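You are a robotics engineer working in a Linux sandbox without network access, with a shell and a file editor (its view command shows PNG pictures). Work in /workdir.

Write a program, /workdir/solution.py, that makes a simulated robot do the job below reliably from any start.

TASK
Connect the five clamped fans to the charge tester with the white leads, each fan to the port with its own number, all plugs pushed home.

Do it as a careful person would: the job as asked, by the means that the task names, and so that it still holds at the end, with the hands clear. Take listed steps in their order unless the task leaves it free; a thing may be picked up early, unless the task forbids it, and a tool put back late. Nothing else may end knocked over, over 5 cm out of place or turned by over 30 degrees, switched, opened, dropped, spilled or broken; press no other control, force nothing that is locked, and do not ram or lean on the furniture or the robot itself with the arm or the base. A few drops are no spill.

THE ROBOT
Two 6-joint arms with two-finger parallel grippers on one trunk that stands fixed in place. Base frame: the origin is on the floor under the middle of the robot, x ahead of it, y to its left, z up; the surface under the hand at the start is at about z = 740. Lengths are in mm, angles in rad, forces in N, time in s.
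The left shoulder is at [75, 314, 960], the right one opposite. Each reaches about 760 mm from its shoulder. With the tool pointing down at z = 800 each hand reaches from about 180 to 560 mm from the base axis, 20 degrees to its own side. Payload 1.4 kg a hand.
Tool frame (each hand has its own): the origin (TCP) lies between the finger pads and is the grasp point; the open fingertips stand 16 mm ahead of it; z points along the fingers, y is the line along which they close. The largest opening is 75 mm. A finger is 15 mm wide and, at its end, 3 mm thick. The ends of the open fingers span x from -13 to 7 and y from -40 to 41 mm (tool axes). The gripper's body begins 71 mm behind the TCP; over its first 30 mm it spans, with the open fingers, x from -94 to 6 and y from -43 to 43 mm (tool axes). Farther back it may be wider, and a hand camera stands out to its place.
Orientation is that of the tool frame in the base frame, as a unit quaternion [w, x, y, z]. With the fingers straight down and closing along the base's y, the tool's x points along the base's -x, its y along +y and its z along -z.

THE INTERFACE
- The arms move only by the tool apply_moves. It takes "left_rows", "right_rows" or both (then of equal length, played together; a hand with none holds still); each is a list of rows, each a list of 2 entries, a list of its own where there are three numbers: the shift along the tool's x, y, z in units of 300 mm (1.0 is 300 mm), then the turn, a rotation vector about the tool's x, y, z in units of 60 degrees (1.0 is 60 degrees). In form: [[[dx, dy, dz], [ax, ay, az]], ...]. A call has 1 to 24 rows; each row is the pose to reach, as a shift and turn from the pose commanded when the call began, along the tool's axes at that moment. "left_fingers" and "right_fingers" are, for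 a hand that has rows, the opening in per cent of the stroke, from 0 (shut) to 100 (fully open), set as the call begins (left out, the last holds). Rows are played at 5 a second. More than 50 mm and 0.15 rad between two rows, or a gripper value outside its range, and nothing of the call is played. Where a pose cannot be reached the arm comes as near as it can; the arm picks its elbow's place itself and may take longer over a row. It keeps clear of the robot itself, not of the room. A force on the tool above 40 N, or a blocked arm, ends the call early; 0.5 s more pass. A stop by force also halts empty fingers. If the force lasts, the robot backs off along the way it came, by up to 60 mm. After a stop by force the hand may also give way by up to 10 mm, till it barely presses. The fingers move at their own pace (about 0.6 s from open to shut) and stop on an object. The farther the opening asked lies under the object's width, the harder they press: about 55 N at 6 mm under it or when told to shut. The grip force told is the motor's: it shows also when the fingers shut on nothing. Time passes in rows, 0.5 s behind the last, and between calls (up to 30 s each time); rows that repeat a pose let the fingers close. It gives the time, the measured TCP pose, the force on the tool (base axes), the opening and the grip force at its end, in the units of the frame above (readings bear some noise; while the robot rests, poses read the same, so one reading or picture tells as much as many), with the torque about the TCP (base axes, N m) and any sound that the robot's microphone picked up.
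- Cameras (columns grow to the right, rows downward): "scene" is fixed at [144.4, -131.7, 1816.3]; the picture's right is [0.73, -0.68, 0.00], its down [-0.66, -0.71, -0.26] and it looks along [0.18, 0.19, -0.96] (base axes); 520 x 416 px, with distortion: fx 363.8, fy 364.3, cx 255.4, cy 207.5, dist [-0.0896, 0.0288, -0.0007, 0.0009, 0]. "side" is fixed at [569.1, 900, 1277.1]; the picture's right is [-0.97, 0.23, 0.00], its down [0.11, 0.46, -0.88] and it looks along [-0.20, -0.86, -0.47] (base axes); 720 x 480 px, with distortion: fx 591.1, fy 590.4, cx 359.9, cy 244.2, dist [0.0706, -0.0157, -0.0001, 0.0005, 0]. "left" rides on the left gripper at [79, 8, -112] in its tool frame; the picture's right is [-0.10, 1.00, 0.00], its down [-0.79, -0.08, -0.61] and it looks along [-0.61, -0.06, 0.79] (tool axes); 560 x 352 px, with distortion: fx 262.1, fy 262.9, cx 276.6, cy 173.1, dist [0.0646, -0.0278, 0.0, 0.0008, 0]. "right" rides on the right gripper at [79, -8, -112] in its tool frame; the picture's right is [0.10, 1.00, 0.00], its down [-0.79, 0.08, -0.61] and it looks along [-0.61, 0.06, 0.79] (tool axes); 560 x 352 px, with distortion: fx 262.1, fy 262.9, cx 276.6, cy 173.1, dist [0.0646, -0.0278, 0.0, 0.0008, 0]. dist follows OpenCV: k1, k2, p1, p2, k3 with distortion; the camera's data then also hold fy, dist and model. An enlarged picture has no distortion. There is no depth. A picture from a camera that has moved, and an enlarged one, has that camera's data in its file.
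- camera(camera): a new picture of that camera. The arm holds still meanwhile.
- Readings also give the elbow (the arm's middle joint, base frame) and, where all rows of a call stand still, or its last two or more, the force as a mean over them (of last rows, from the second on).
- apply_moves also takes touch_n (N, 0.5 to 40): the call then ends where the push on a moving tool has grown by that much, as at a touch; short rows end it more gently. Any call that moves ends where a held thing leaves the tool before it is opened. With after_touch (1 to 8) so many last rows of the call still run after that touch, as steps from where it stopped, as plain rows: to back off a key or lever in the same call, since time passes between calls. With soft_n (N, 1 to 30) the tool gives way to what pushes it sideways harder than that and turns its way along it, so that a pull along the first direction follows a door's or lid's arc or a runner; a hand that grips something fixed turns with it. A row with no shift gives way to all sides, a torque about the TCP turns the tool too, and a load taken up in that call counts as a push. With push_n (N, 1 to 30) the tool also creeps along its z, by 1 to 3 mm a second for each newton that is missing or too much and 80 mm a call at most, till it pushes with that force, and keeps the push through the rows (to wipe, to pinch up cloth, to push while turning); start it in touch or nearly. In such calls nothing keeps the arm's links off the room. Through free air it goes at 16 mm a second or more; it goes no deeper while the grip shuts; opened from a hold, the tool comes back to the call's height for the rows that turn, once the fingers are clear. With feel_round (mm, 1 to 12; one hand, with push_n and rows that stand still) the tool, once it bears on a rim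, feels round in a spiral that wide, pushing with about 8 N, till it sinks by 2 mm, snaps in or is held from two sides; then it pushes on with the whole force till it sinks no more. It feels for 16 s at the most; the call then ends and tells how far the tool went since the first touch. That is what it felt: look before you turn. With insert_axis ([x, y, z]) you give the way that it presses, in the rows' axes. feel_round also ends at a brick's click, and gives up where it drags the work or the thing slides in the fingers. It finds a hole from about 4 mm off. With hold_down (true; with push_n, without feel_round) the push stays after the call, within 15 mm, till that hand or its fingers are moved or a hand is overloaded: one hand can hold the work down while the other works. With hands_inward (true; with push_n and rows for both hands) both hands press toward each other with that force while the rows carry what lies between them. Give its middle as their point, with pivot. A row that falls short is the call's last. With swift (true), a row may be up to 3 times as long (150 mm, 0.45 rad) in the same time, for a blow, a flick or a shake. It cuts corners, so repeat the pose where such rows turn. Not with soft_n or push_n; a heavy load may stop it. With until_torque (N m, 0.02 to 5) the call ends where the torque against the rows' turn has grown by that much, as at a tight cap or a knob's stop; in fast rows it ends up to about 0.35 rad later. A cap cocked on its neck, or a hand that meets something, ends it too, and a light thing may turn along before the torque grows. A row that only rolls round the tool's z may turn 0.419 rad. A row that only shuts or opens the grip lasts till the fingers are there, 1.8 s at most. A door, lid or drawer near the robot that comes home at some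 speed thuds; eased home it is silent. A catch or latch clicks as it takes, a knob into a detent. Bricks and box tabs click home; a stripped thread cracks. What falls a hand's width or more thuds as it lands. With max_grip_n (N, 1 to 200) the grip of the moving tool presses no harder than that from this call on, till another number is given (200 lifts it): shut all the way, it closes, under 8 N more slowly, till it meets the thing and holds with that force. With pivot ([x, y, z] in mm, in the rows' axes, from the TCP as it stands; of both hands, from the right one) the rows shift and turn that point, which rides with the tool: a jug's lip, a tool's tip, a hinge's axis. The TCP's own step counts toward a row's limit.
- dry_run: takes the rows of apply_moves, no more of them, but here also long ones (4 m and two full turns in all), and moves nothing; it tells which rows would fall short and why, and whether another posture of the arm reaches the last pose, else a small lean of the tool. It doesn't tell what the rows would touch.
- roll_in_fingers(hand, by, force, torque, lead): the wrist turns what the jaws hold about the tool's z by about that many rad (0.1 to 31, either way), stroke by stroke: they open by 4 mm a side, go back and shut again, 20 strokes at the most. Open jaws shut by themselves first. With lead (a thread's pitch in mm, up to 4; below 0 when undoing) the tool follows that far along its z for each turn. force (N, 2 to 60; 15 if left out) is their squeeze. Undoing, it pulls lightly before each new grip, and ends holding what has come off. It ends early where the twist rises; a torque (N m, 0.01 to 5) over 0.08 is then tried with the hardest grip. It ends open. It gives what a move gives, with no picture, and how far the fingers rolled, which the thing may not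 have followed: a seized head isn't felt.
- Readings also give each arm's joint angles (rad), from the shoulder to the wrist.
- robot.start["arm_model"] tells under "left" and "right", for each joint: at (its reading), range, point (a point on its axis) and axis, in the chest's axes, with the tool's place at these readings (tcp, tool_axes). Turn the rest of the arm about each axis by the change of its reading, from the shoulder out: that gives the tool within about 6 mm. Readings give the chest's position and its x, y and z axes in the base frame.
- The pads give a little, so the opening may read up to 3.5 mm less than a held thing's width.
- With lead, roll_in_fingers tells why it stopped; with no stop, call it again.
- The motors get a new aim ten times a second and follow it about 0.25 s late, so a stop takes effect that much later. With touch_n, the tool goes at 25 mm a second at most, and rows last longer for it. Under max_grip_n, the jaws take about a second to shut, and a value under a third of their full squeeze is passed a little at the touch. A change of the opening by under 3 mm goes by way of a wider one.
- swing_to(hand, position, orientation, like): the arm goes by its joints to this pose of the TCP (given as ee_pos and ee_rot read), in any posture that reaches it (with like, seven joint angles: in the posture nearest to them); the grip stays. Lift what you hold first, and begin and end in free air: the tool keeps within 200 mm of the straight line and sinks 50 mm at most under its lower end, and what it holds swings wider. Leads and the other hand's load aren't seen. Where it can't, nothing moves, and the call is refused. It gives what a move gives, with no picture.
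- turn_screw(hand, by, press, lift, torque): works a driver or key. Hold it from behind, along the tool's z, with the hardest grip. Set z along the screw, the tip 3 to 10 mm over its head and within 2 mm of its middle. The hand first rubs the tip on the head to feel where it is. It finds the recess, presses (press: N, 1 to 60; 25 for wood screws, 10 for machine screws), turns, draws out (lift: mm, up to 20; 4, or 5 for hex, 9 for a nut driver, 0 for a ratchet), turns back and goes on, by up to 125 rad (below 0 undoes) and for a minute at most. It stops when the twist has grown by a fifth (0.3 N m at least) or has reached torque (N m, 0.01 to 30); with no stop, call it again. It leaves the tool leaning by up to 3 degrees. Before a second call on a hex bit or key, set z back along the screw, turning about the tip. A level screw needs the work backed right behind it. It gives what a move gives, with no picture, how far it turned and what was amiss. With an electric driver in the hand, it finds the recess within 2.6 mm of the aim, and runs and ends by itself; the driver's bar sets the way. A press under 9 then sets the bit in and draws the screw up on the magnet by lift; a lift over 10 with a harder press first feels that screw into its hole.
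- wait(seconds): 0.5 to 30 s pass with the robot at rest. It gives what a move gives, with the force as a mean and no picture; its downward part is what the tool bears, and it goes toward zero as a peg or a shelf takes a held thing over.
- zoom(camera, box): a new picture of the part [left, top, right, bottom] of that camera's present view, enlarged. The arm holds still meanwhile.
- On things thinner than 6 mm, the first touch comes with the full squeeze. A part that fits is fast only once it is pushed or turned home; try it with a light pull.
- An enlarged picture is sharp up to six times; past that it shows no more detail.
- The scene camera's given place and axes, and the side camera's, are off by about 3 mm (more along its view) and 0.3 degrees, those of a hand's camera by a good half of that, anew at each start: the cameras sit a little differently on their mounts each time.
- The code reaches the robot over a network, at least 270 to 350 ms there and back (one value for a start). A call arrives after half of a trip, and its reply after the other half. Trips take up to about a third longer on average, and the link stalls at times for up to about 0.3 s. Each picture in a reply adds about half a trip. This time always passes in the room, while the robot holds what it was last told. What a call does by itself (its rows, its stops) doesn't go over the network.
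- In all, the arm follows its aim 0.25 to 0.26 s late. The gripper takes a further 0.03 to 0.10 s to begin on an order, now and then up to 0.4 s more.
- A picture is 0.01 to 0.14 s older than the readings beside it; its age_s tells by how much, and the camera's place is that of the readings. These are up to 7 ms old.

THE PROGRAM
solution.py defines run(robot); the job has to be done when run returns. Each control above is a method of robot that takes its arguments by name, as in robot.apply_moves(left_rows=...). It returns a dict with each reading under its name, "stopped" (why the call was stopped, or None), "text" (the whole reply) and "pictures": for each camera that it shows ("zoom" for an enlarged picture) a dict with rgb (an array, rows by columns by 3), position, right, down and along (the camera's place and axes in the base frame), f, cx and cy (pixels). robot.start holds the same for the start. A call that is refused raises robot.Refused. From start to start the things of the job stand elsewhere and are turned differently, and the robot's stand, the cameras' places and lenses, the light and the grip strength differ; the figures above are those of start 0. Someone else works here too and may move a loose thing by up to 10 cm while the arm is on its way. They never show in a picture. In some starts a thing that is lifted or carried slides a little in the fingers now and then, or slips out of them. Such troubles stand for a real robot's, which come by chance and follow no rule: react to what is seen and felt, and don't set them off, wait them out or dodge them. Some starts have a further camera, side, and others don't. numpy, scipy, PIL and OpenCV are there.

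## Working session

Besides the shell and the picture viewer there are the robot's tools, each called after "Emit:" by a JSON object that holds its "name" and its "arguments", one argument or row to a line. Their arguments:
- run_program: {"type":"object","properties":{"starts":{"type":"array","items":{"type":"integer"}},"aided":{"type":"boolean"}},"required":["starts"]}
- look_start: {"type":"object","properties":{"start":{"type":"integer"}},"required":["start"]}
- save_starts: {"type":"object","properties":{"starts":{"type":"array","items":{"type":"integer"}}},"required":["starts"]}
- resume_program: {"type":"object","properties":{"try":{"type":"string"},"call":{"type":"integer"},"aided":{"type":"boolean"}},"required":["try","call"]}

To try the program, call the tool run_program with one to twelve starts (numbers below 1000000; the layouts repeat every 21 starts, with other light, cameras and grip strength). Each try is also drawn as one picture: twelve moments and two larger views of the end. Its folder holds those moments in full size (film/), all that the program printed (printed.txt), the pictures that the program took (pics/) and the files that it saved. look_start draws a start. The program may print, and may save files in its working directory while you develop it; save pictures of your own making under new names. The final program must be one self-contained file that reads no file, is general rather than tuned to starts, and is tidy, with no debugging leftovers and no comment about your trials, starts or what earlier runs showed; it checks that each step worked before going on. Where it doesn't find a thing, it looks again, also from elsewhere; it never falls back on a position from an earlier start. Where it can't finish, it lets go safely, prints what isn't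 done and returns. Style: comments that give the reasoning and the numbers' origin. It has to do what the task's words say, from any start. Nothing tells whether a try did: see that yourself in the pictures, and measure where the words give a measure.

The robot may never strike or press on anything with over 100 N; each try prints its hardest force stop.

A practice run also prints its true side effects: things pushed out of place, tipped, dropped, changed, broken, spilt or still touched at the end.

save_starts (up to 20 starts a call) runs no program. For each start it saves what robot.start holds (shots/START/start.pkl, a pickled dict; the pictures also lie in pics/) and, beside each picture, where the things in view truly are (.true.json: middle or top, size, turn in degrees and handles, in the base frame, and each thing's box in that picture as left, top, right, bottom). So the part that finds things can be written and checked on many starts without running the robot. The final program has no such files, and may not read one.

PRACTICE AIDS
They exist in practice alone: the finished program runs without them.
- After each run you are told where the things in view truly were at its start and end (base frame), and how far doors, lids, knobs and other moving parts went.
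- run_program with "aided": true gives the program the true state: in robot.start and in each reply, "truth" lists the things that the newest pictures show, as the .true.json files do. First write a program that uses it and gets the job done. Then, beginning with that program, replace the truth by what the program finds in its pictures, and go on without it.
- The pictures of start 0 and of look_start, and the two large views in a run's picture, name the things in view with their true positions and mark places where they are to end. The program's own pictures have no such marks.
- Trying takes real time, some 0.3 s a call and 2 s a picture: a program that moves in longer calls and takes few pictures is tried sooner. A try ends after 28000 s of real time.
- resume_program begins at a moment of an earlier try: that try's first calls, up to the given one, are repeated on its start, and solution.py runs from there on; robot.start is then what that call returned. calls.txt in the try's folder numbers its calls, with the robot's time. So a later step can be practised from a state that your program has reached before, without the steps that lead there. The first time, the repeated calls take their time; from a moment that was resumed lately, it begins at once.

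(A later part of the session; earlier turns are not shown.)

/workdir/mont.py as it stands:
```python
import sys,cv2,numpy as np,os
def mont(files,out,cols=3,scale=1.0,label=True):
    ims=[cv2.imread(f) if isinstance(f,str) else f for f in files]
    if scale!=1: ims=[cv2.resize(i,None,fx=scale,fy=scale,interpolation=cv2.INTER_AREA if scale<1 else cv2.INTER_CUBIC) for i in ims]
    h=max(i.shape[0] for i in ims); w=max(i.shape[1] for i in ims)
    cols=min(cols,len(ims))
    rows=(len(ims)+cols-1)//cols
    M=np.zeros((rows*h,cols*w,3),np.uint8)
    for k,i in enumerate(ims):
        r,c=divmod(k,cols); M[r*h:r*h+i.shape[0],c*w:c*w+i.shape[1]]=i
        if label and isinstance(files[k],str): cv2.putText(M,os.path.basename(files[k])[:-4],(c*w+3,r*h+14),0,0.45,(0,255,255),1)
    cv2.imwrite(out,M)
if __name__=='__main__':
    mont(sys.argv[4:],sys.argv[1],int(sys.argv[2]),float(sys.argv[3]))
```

View /workdir/v/a.png

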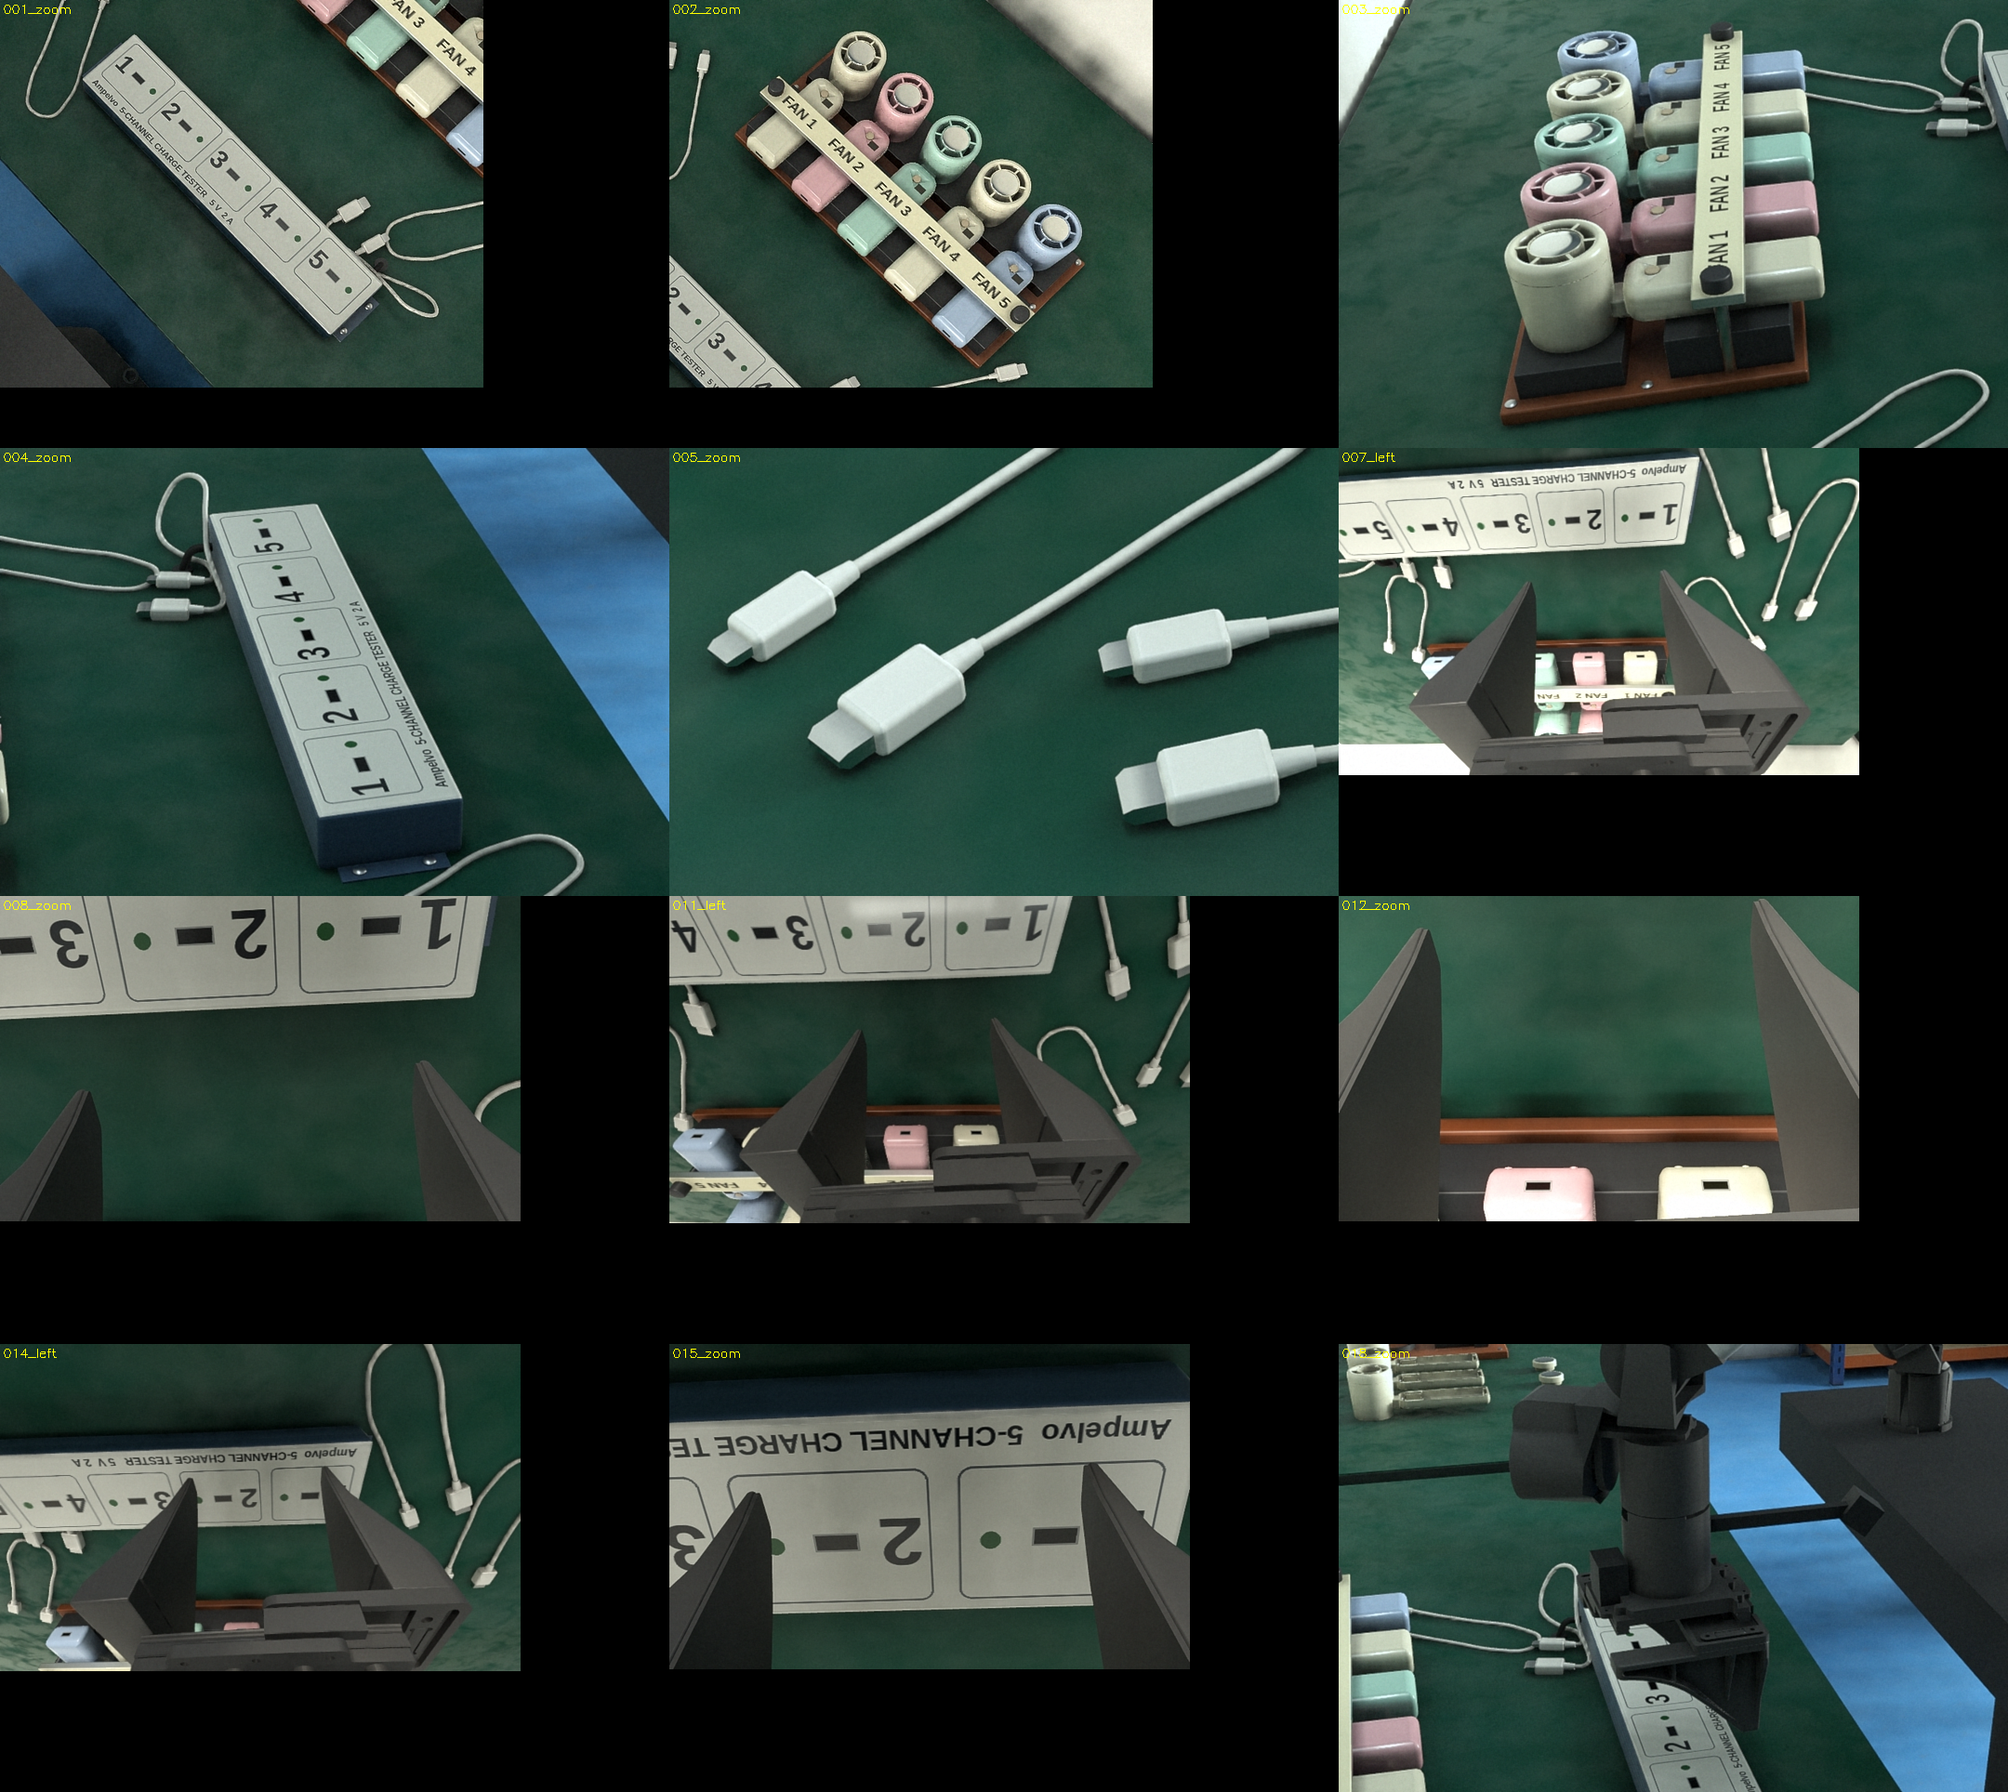

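```bash
cd /workdir
cat > util.py <<'EOF'
import json,cv2,numpy as np
def load(p):
    p=p[:-4] if p.endswith('.png') else p
    d=json.load(open(p+'.json')); d={k:(np.array(v,float) if isinstance(v,list) else v) for k,v in d.items()}
    d['rgb']=cv2.imread(p+'.png')[:,:,::-1].copy(); return d
def KD(c):
    return np.array([[c['f'],0,c['cx']],[0,c.get('fy',c['f']),c['cy']],[0,0,1.]]), np.array(c.get('dist',np.zeros(5)),float)
def Rc(c): return np.array([c['right'],c['down'],c['along']])
def proj(c,P):
    K,D=KD(c); X=(np.array(P,float).reshape(-1,3)-c['position'])@Rc(c).T
    return cv2.projectPoints(X,np.zeros(3),np.zeros(3),K,D)[0].reshape(-1,2)
def ray(c,uv):
    K,D=KD(c); n=cv2.undistortPoints(np.array(uv,float).reshape(-1,1,2),K,D).reshape(-1,2)
    return np.c_[n,np.ones(len(n))]@Rc(c)
def onz(c,uv,z):
    r=ray(c,uv); return c['position']+r*((z-c['position'][2])/r[:,2:3])
def tri(cs,uvs):
    A=np.zeros((3,3));b=np.zeros(3)
    for c,uv in zip(cs,uvs):
        r=ray(c,uv)[0]; r/=np.linalg.norm(r); M=np.eye(3)-np.outer(r,r); A+=M;b+=M@c['position']
    return np.linalg.solve(A,b)
def ortho(c,z,x0,x1,y0,y1,res=1.):
    xs=np.arange(x1,x0,-res); ys=np.arange(y1,y0,-res); X,Y=np.meshgrid(xs,ys,indexing='ij')
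    uv=proj(c,np.c_[X.ravel(),Y.ravel(),np.full(X.size,z)]).reshape(*X.shape,2).astype(np.float32)
    return cv2.remap(c['rgb'],uv[...,0],uv[...,1],cv2.INTER_LINEAR)
EOF
python3 -c "
from util import *
np.set_printoptions(precision=1,suppress=True)
a=load('runs/002_start0/pics/001_zoom');b=load('runs/002_start0/pics/004_zoom')
s=2160/2039
for u,v in [((141,81),(367,776)),((189,129),(338,706)),((238,178),(312,645)),((288,229),(289,591)),((338,280),(268,541)),((84,79),(469,811)),((136,36),(324,829)),((388,289),(214,522)),((336,337),(322,512))]:
    print(tri([a,b],[np.array(u)*s,np.array(v)*s-[0,482]]))
from mont import mont
ims=[]
for s in range(20):
    cs=[load(f'shots/{s}/pics/000_{c}') for c in ['scene','side']]
    print(s,[(c['position'],c['f'],c['rgb'].shape) for c in cs], load(f'shots/{s}/pics/000_left')['f'],[t['foot_top_z'][0] for t in json.load(open(f'shots/{s}/pics/000_scene.true.json'))['things'] if 'wide' in t['name']][:1])
    c=min(cs,key=lambda c:c['along'][2])
    im=ortho(c,755,200,800,-500,600,1.6)[:,:,::-1].copy()
    for x in (300,400,500,600): cv2.line(im,(0,int((800-x)/1.6)),(12,int((800-x)/1.6)),(0,255,255))
    for y in (-300,0,300): cv2.line(im,(int((600-y)/1.6),360),(int((600-y)/1.6),375),(0,255,255))
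    cv2.putText(im,str(s),(5,15),0,0.6,(0,255,255));ims.append(im)
mont(ims[:20],'v/a.png',4,0.75)
"
```

```text
[395.4 156.1 775.2]
[395.7  86.3 775.7]
[396.1  16.7 775.8]
[396.2 -53.2 775.4]
[ 396.3 -121.6  776.7]
[354.  197.1 774.9]
[425.5 195.7 774.1]
[ 425.5 -160.3  775.5]
[ 354.8 -158.2  776.6]
0 [(array([ 144.4, -131.7, 1816.3]), 363.8, (416, 520, 3)), (array([ 569.1,  900. , 1277.1]), 591.1, (480, 720, 3))] 262.1 [740.0]
1 [(array([ 330.9,  181.9, 1881.1]), 330.6, (416, 520, 3)), (array([ 672.2,  915.5, 1307.9]), 499.5, (480, 720, 3))] 262.1 [740.0]
2 [(array([ 116.6,  842.6, 1094.2]), 516.5, (416, 520, 3)), (array([ 810.3,  764.2, 1094.3]), 583.2, (480, 720, 3))] 262.1 [740.0]
3 [(array([ 577.5, -205.1, 1831.7]), 402.7, (416, 520, 3)), (array([ 253.5,  964.9, 1100.8]), 592.3, (480, 720, 3))] 262.1 [740.0]
4 [(array([ 348.3,  302. , 1840.3]), 374.7, (416, 520, 3)), (array([ 665.1,  843.4, 1308. ]), 502.3, (480, 720, 3))] 262.1 [740.0]
5 [(array([ 569.2,  134.5, 1836.1]), 447.5, (416, 520, 3)), (array([ 463.6,  901.3, 1275.4]), 538.7, (480, 720, 3))] 262.1 [740.0]
6 [(array([ 522.5,  -29.1, 1866.7]), 431.7, (416, 520, 3)), (array([ 581.6, -844.7, 1213.5]), 520.5, (480, 720, 3))] 262.1 [740.0]
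7 [(array([ 475.3,  950.3, 1116.7]), 490.4, (416, 520, 3)), (array([ -57.8, -769.4, 1116.7]), 644.2, (480, 720, 3))] 262.1 [740.0]
8 [(array([ -43.8,  892.5, 1125.6]), 516.5, (416, 520, 3)), (array([  588.1, -1493.3,  1558.9]), 644.2, (480, 720, 3))] 262.1 [740.0]
9 [(array([ 611.1,  904.9, 1096.3]), 499.9, (416, 520, 3)), (array([  447.3, -1242.9,  1160.5]), 644.2, (480, 720, 3))] 262.1 [740.0]
10 [(array([ 626.7, -152.9, 2167. ]), 516.5, (416, 520, 3)), (array([ 105.1, -803.3, 1073.9]), 644.2, (480, 720, 3))] 262.1 [740.0]
11 [(array([ 282.6,  956.1, 1232.4]), 473.8, (416, 520, 3)), (array([  631.7, -1174.9,  1344.4]), 644.2, (480, 720, 3))] 262.1 [740.0]
12 [(array([ 593.8,  718.9, 1542.1]), 515.9, (416, 520, 3)), (array([ 178.5, -917.3, 1103.8]), 644.2, (480, 720, 3))] 262.1 [740.0]
13 [(array([ 357.8,  813.4, 1284.2]), 496.8, (416, 520, 3)), (array([  -43.4, -1201.6,  1162.1]), 644.2, (480, 720, 3))] 262.1 [740.0]
14 [(array([ 383.5,  922.6, 1211.5]), 516.5, (416, 520, 3)), (array([ 417.6, 1639.1, 1430.4]), 644.2, (480, 720, 3))] 262.1 [740.0]
15 [(array([  61.4,  912.1, 1119.7]), 487.8, (416, 520, 3)), (array([ 772.1,  893.5, 1119.7]), 539.9, (480, 720, 3))] 262.1 [740.0]
16 [(array([ 570.3,   32.9, 1867.8]), 380.8, (416, 520, 3)), (array([ 479.6, -814. , 1287.9]), 644.2, (480, 720, 3))] 262.1 [740.0]
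17 [(array([ -14.1,  810.7, 1256.3]), 500.1, (416, 520, 3)), (array([ 662.2,  819.5, 1256.3]), 522.2, (480, 720, 3))] 262.1 [740.0]
18 [(array([ 303.1,  -44.6, 1870.6]), 392.6, (416, 520, 3)), (array([ 664.3,  866. , 1118.8]), 582.8, (480, 720, 3))] 262.1 [740.0]
19 [(array([ 278.3,  894.1, 1131. ]), 516.5, (416, 520, 3)), (array([ 796.5, 1517.8, 1528.6]), 644.2, (480, 720, 3))] 262.1 [740.0]
```

View /workdir/v/a.png

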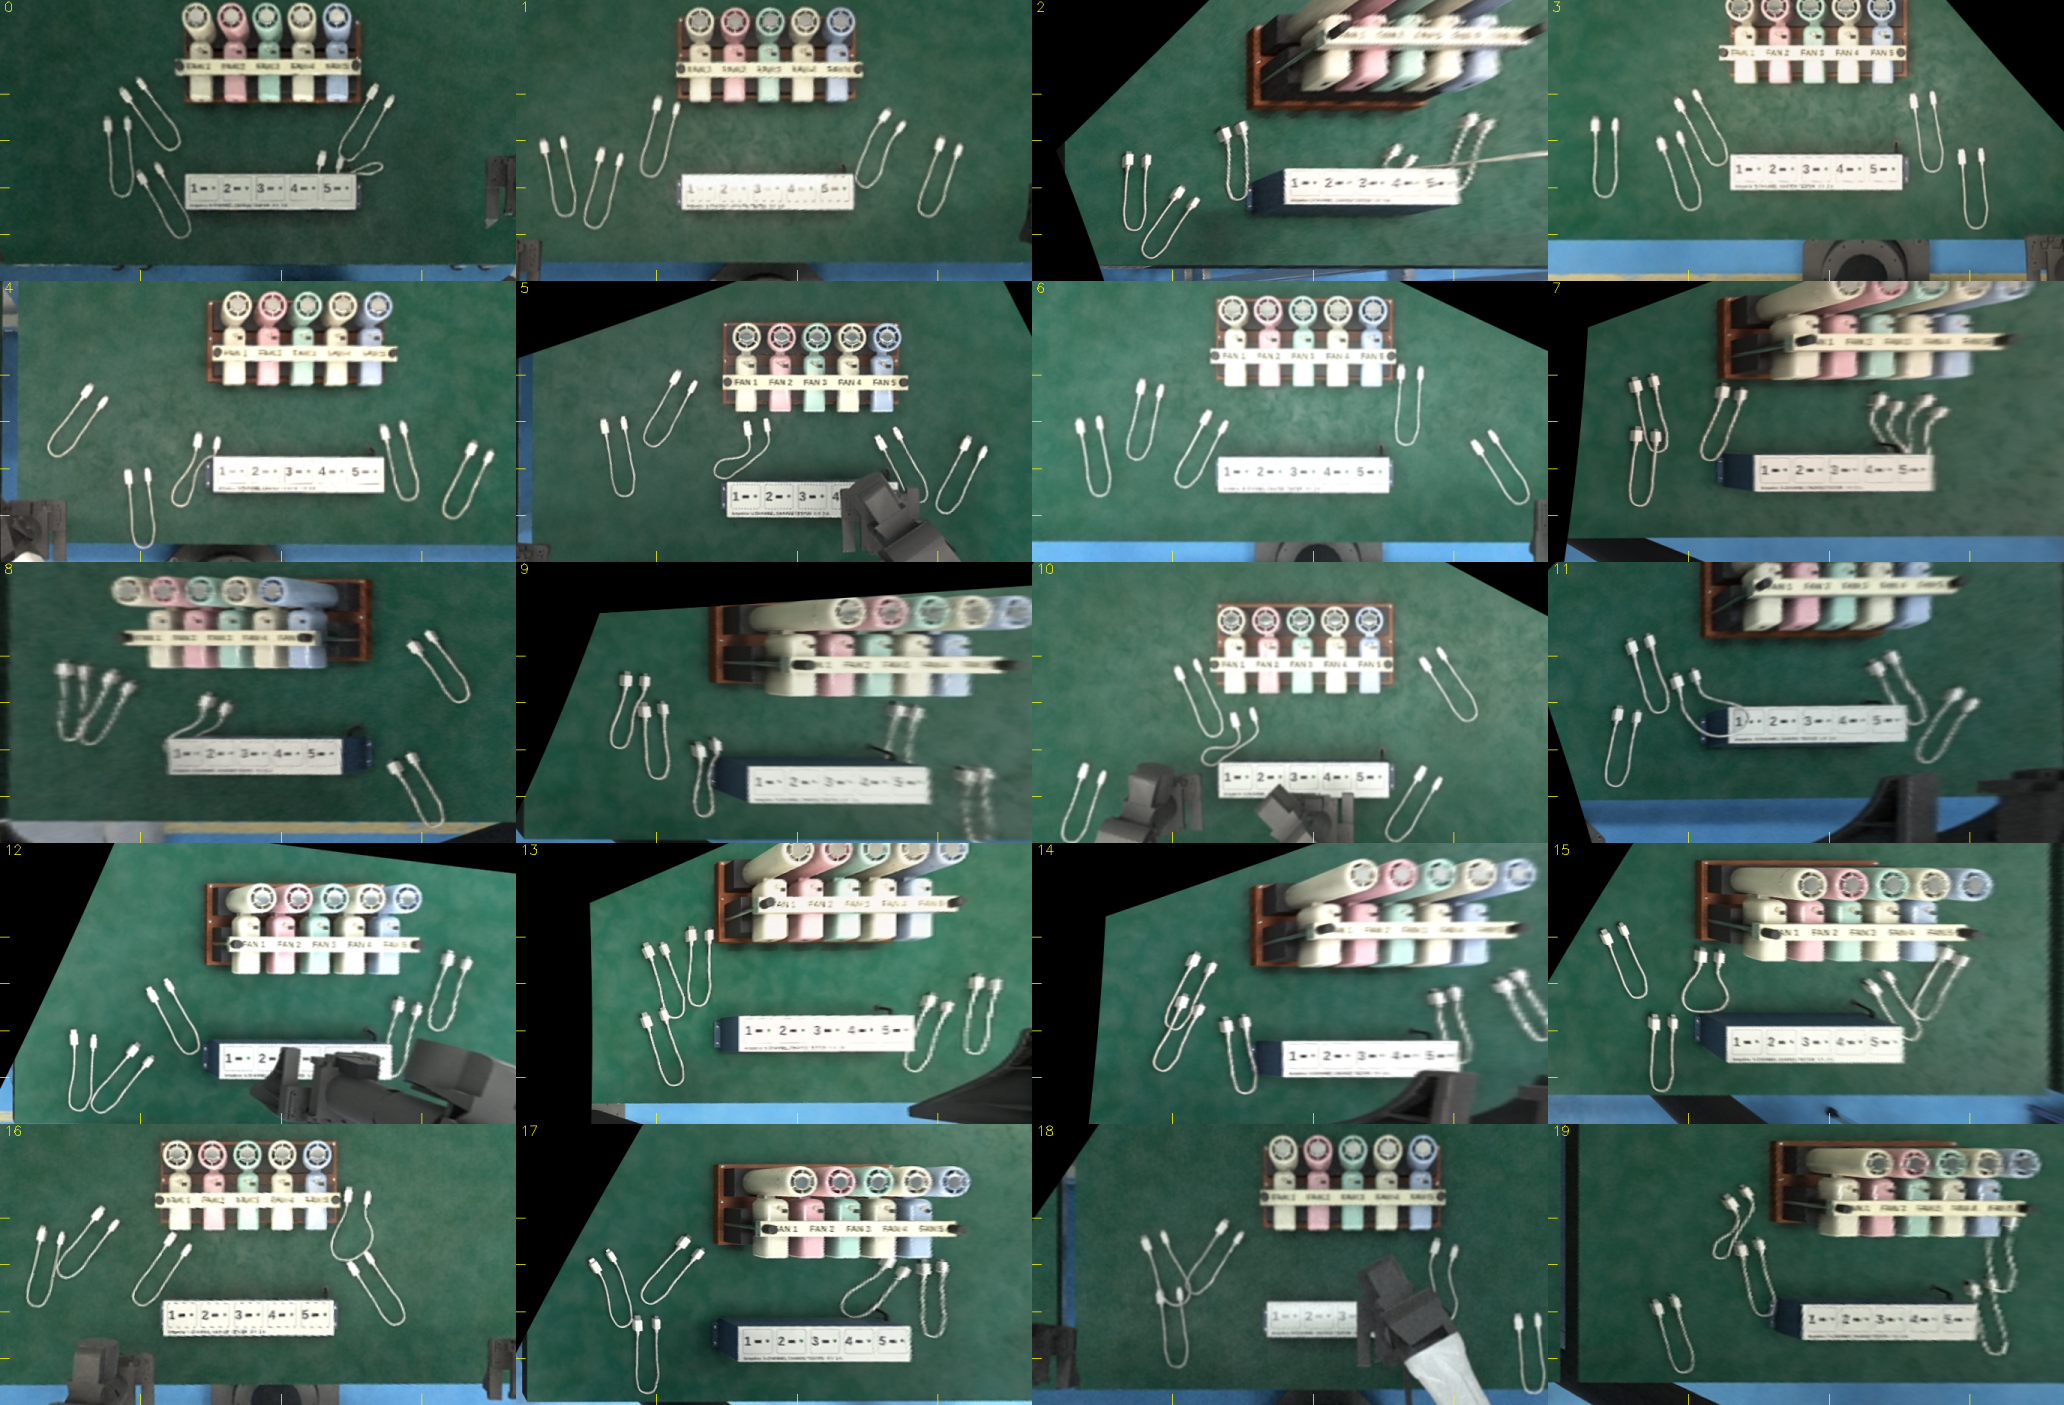

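```bash
cd /workdir; cat > kin.py <<'EOF'
import numpy as np,pickle
from scipy.spatial.transform import Rotation as Rot
def rv(v): return Rot.from_rotvec(v).as_matrix()
def q2R(q): return Rot.from_quat([q[1],q[2],q[3],q[0]]).as_matrix()
DOWN=np.diag([-1.,1,-1])
def tool(yaw,a): return rv([0,0,np.radians(yaw)])@rv([0,-np.radians(a),0])@DOWN
J=[0,1,3,4,5,6]
class Arm:
    def __init__(s,start,h):
        m=start['arm_model'][h]; c=np.array(start['chest position'])
        s.at=np.array(m['at'])[J]; s.rng=np.array(m['range'])[J]; s.pt=np.array(m['point'])[J]+c; s.ax=np.array(m['axis'])[J]
        s.ax/=np.linalg.norm(s.ax,axis=1)[:,None]
        s.tcp=np.array(m['tcp'])+c; s.R=Rot.from_matrix(np.array(m['tool_axes']).T).as_matrix()
    def fk(s,q,jac=False):
        R=np.eye(3);t=np.zeros(3);P=[];A=[]
        for i in range(6):
            P.append(R@s.pt[i]+t);A.append(R@s.ax[i])
            r=rv(s.ax[i]*(q[i]-s.at[i])); t=t+R@(s.pt[i]-r@s.pt[i]); R=R@r
        p=R@s.tcp+t
        if jac:
            A=np.array(A);P=np.array(P)
            return p,R@s.R,np.vstack([np.cross(A,p-P).T,A.T])
        return p,R@s.R
    def ik(s,p,R,q=None):
        q=s.at.copy() if q is None else q.copy()
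        for i in range(100):
            pp,RR,Jm=s.fk(q,True); e=np.r_[p-pp,200*Rot.from_matrix(R@RR.T).as_rotvec()]; Jm[3:]*=200
            if np.abs(e).max()<0.01: break
            d=np.linalg.solve(Jm.T@Jm+np.eye(6)*30,Jm.T@e); d*=min(1,0.3/np.abs(d).max())
            q=np.clip(q+d,s.rng[:,0],s.rng[:,1])
        return q,np.linalg.norm(e)
EOF
python3 -c "
from kin import *
np.set_printoptions(precision=2,suppress=True,linewidth=200)
st=pickle.load(open('shots/0/start.pkl','rb')); A=Arm(st,'left')
p,R=A.fk(np.array([0.482, 0.59, 0.0, 1.686, 0.906, 1.566, 0.466])[J]); print(p,Rot.from_matrix(R).as_quat())
p,R=A.fk(np.array([0.398, 0.876, 0.0, 1.176, 1.103, 1.566, 0.401])[J]); print(p,Rot.from_matrix(R).as_quat())
for s in range(20):
    st=pickle.load(open(f'shots/{s}/start.pkl','rb')); print(s,st['chest position'],st['arm_model']['left']['point'][0],st['arm_model']['right']['point'][0],st['left_ee_pos'],st['right_ee_pos'],st['left_ee_rot'])
for x in (335,390,440):
  for y in (200,100,0,-50):
    print(x,y,[ (a,round(A.ik(np.array([x,y,800.]),tool(0,a))[1])) for a in (-50,-45,-40,-30,-20,-10,0)])
for x in (510,565,615):
  for y in (200,100,0,-50):
    print(x,y,[ (a,round(A.ik(np.array([x,y,790.]),tool(0,a))[1])) for a in (0,10,20,30,40,50)])
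for x,y in ((350,450),(400,300),(500,450),(600,300),(640,300),(600,450),(500,100),(600,200)):
    print(x,y,[ (a,round(A.ik(np.array([x,y,750.]),tool(0,a))[1])) for a in (0,10,20,30,40,50)])
"
```

```text
[354.82 122.63 828.1 ] [ 0.01  1.    0.01 -0.02]
[444.05 119.11 829.45] [-0.    1.    0.   -0.01]
0 [0.1, -0.0, 960.2] [60.0, 300.0, -40.9] [60.0, -300.0, -40.9] [227.4, 501.3, 961.1] [290.3, -422.5, 961.1] [-0.004, -0.005, 1.0, 0.002]
1 [-0.0, -0.1, 960.0] [60.0, 300.0, -40.9] [60.0, -300.0, -40.9] [204.4, 523.0, 986.1] [301.2, -393.6, 962.0] [-0.004, -0.004, 1.0, 0.003]
2 [0.1, -0.1, 960.0] [60.0, 300.0, -40.9] [60.0, -300.0, -40.9] [302.3, 136.1, 964.2] [254.5, -469.5, 961.0] [-0.002, 0.006, 1.0, -0.005]
3 [0.1, -0.0, 960.1] [60.0, 300.0, -40.9] [60.0, -300.0, -40.9] [232.6, 500.6, 1002.8] [285.9, -424.7, 1008.7] [-0.003, -0.005, 1.0, 0.003]
4 [-0.1, 0.1, 960.0] [60.0, 300.0, -40.9] [60.0, -300.0, -40.9] [249.9, 479.6, 959.9] [275.7, -446.6, 1017.5] [-0.002, -0.004, 1.0, 0.004]
5 [-0.1, -0.1, 960.0] [60.0, 300.0, -40.9] [60.0, -300.0, -40.9] [248.9, 481.0, 1014.8] [316.7, -101.3, 963.9] [-0.001, -0.005, 1.0, 0.003]
6 [-0.1, 0.0, 960.0] [60.0, 300.0, -40.9] [60.0, -300.0, -40.9] [227.7, 500.4, 1022.2] [289.3, -418.6, 992.5] [-0.002, -0.005, 1.0, 0.005]
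7 [-0.1, -0.1, 960.1] [60.0, 300.0, -40.9] [60.0, -300.0, -40.9] [227.7, 497.8, 1010.2] [289.0, -420.3, 960.3] [0.0, -0.006, 1.0, 0.002]
8 [0.0, -0.1, 960.0] [60.0, 300.0, -40.9] [60.0, -300.0, -40.9] [342.7, 194.7, 963.4] [267.4, -35.1, 964.4] [-0.001, 0.005, 1.0, -0.002]
9 [0.1, -0.1, 960.0] [60.0, 300.0, -40.9] [60.0, -300.0, -40.9] [247.5, 480.8, 995.6] [275.6, -442.8, 962.3] [-0.003, -0.004, 1.0, 0.003]
10 [-0.0, 0.0, 959.8] [60.0, 300.0, -40.9] [60.0, -300.0, -40.9] [315.8, 230.9, 964.8] [269.2, -29.9, 964.4] [-0.01, 0.003, 1.0, 0.0]
11 [0.1, -0.2, 960.2] [60.0, 300.0, -40.9] [60.0, -300.0, -40.9] [210.7, 515.0, 1007.3] [296.9, -400.0, 962.2] [0.001, -0.004, 1.0, 0.008]
12 [-0.1, 0.0, 960.1] [60.0, 300.0, -40.9] [60.0, -300.0, -40.9] [346.4, 191.5, 963.8] [313.2, -112.5, 986.3] [0.002, 0.004, 1.0, 0.004]
13 [-0.0, 0.1, 960.0] [60.0, 300.0, -40.9] [60.0, -300.0, -40.9] [282.3, 175.1, 999.3] [273.3, -444.9, 960.6] [-0.001, 0.005, 1.0, -0.005]
14 [-0.1, 0.2, 959.8] [60.0, 300.0, -40.9] [60.0, -300.0, -40.9] [269.1, 452.8, 992.4] [255.5, -473.3, 960.9] [-0.002, -0.005, 1.0, 0.004]
15 [0.0, 0.1, 959.9] [60.0, 300.0, -40.9] [60.0, -300.0, -40.9] [315.3, 235.7, 1000.1] [301.3, -394.2, 998.1] [-0.001, 0.007, 1.0, -0.001]
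16 [-0.1, 0.1, 960.2] [60.0, 300.0, -40.9] [60.0, -300.0, -40.9] [283.0, 278.0, 963.6] [300.0, -392.5, 961.8] [0.001, 0.001, 1.0, 0.006]
17 [0.0, 0.1, 960.1] [60.0, 300.0, -40.9] [60.0, -300.0, -40.9] [299.3, 148.0, 964.1] [273.8, -442.2, 979.5] [0.003, 0.006, 1.0, 0.003]
18 [0.0, -0.0, 960.2] [60.0, 300.0, -40.9] [60.0, -300.0, -40.9] [266.2, 454.3, 961.6] [301.5, -138.0, 1011.3] [-0.011, -0.006, 1.0, 0.002]
19 [-0.1, -0.0, 960.0] [60.0, 300.0, -40.9] [60.0, -300.0, -40.9] [267.2, 453.1, 1000.1] [257.5, -473.9, 999.8] [-0.005, -0.004, 1.0, 0.003]
335 200 [(-50, 67), (-45, 24), (-40, 0), (-30, 0), (-20, 0), (-10, 0), (0, 0)]
335 100 [(-50, 131), (-45, 87), (-40, 27), (-30, 0), (-20, 0), (-10, 0), (0, 0)]
335 0 [(-50, 138), (-45, 121), (-40, 99), (-30, 36), (-20, 0), (-10, 0), (0, 0)]
335 -50 [(-50, 125), (-45, 109), (-40, 92), (-30, 52), (-20, 14), (-10, 0), (0, 0)]
390 200 [(-50, 164), (-45, 202), (-40, 157), (-30, 0), (-20, 0), (-10, 0), (0, 0)]
390 100 [(-50, 186), (-45, 174), (-40, 159), (-30, 61), (-20, 0), (-10, 0), (0, 0)]
390 0 [(-50, 137), (-45, 119), (-40, 100), (-30, 81), (-20, 34), (-10, 0), (0, 0)]
390 -50 [(-50, 120), (-45, 100), (-40, 102), (-30, 75), (-20, 43), (-10, 11), (0, 0)]
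440 200 [(-50, 171), (-45, 153), (-40, 134), (-30, 87), (-20, 0), (-10, 0), (0, 0)]
440 100 [(-50, 141), (-45, 122), (-40, 94), (-30, 117), (-20, 89), (-10, 0), (0, 0)]
440 0 [(-50, 150), (-45, 135), (-40, 116), (-30, 80), (-20, 44), (-10, 25), (0, 0)]
440 -50 [(-50, 143), (-45, 126), (-40, 109), (-30, 78), (-20, 59), (-10, 34), (0, 19)]
510 200 [(0, 0), (10, 0), (20, 0), (30, 0), (40, 0), (50, 0)]
510 100 [(0, 1), (10, 0), (20, 0), (30, 0), (40, 0), (50, 0)]
510 0 [(0, 42), (10, 10), (20, 0), (30, 0), (40, 0), (50, 0)]
510 -50 [(0, 64), (10, 36), (20, 6), (30, 0), (40, 0), (50, 0)]
565 200 [(0, 24), (10, 0), (20, 0), (30, 0), (40, 0), (50, 0)]
565 100 [(0, 47), (10, 14), (20, 0), (30, 0), (40, 0), (50, 0)]
565 0 [(0, 83), (10, 46), (20, 18), (30, 0), (40, 0), (50, 0)]
565 -50 [(0, 102), (10, 73), (20, 43), (30, 15), (40, 0), (50, 0)]
615 200 [(0, 66), (10, 31), (20, 0), (30, 0), (40, 0), (50, 0)]
615 100 [(0, 88), (10, 46), (20, 19), (30, 0), (40, 0), (50, 0)]
615 0 [(0, 120), (10, 89), (20, 53), (30, 23), (40, 0), (50, 0)]
615 -50 [(0, 141), (10, 109), (20, 62), (30, 47), (40, 19), (50, 0)]
350 450 [(0, 0), (10, 0), (20, 0), (30, 0), (40, 0), (50, 0)]
400 300 [(0, 0), (10, 0), (20, 0), (30, 0), (40, 0), (50, 0)]
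500 450 [(0, 0), (10, 0), (20, 0), (30, 0), (40, 0), (50, 0)]
600 300 [(0, 36), (10, 6), (20, 0), (30, 0), (40, 0), (50, 0)]
640 300 [(0, 75), (10, 35), (20, 3), (30, 0), (40, 0), (50, 0)]
600 450 [(0, 60), (10, 25), (20, 0), (30, 0), (40, 0), (50, 0)]
500 100 [(0, 0), (10, 0), (20, 0), (30, 0), (40, 0), (50, 0)]
600 200 [(0, 51), (10, 15), (20, 0), (30, 0), (40, 0), (50, 0)]
```

```bash
cd /workdir
cat > base0.py <<'EOF'
import numpy as np, pickle, time
from scipy.spatial.transform import Rotation as Rot
EOF
sed -n '3,$p' kin.py >> base0.py
cat >> base0.py <<'EOF'
np.set_printoptions(precision=2,suppress=True,linewidth=200)
def R2q(R):
    q=Rot.from_matrix(R).as_quat(); return [float(q[3]),float(q[0]),float(q[1]),float(q[2])]
def lg(R): return Rot.from_matrix(R).as_rotvec()
LOG=[]
class Hand(Arm):
    def __init__(s,robot,h):
        Arm.__init__(s,robot.start,h); s.robot=robot; s.h=h; s.take(robot.start); s.cp,s.cR=s.p.copy(),s.Rm.copy()
    def take(s,r):
        h=s.h; s.r=r; s.p=np.array(r[h+'_ee_pos']); s.Rm=q2R(r[h+'_ee_rot']); s.q=np.array(r[h+'_joint angles'])[J]; s.F=np.array(r[h+'_ft_force']); s.w=r[h+'_width']
    def rep(s,tag):
        qc,_=s.ik(s.cp,s.cR,s.q)
        print(tag,s.r['clock'],'cmd',s.cp,'err',s.p-s.cp,'dq(mrad)',np.round((s.q-qc)*1000),'F',s.F,'w',s.w,s.r['stopped'] or '')
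        LOG.append(dict(kind='move',h=s.h,q=s.q,qc=qc,p=s.p,R=s.Rm,cp=s.cp,cR=s.cR,F=s.F,T=s.r[s.h+'_wrist_torque'],tag=tag))
    def swing(s,p,R):
        s.take(s.robot.swing_to(hand=s.h,position=[float(x) for x in p],orientation=R2q(R))); s.cp,s.cR=np.array(p,float),R; s.rep('swing')
    def go(s,p,R=None,step=40,hold=0,tag='go',fingers=None,**kw):
        R=s.cR if R is None else R; p=np.array(p,float)
        d=s.cR.T@(p-s.cp); w=lg(s.cR.T@R); n=int(max(1,np.ceil(np.linalg.norm(d)/step),np.ceil(np.linalg.norm(w)/0.13)))
        rows=[[(d*i/n/300).tolist(),(w*i/n/(np.pi/3)).tolist()] for i in list(range(1,n+1))+[n]*hold]
        kw[s.h+'_rows']=rows
        if fingers is not None: kw[s.h+'_fingers']=fingers
        s.take(s.robot.apply_moves(**kw)); s.cp,s.cR=p,R; s.rep(tag); return s.r
    def pic(s,box=None):
        r=s.robot.camera(camera=s.h) if box is None else s.robot.zoom(camera=s.h,box=box)
        c=r['pictures'][s.h if box is None else 'zoom']
        LOG.append(dict(kind='pic',h=s.h,cam=c,q=s.q,p=s.p,R=s.Rm,cp=s.cp,cR=s.cR,truth=r.get('truth'),w=s.w)); return c
def dump(): pickle.dump(LOG,open('log.pkl','wb'))
EOF
cat > exp.py <<'EOF'
def run(robot):
    rng=np.random.default_rng(1)
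    t0=time.time()
    for h,sg in (('left',1),('right',-1)):
        H=Hand(robot,h); home=H.p.copy()
        H.swing([390,sg*100,880],DOWN); H.pic()
        if h=='left':
            for ax in range(3):
                for d in (2,2,2,2,2,1,1,.5,.5,-2,-2,-2,-2,-2,-2,-1):
                    H.go(H.cp+np.eye(3)[ax]*d,tag=f'step{ax}')
        for i in range(18):
            a=rng.uniform(-8,35); yaw=rng.uniform(-35,25)*sg
            z=rng.uniform(830,900)
            p=np.array([rng.uniform(370,430)+max(a,0)*2.2,sg*rng.uniform(20,200),z])
            if H.ik(p,tool(yaw,a))[1]>1: continue
            H.go(p,tool(yaw,a)); H.pic()
        H.swing(home,DOWN)
        print('real',time.time()-t0)
    dump()
EOF
cat base0.py exp.py > solution.py
```

```text
(no output)
```

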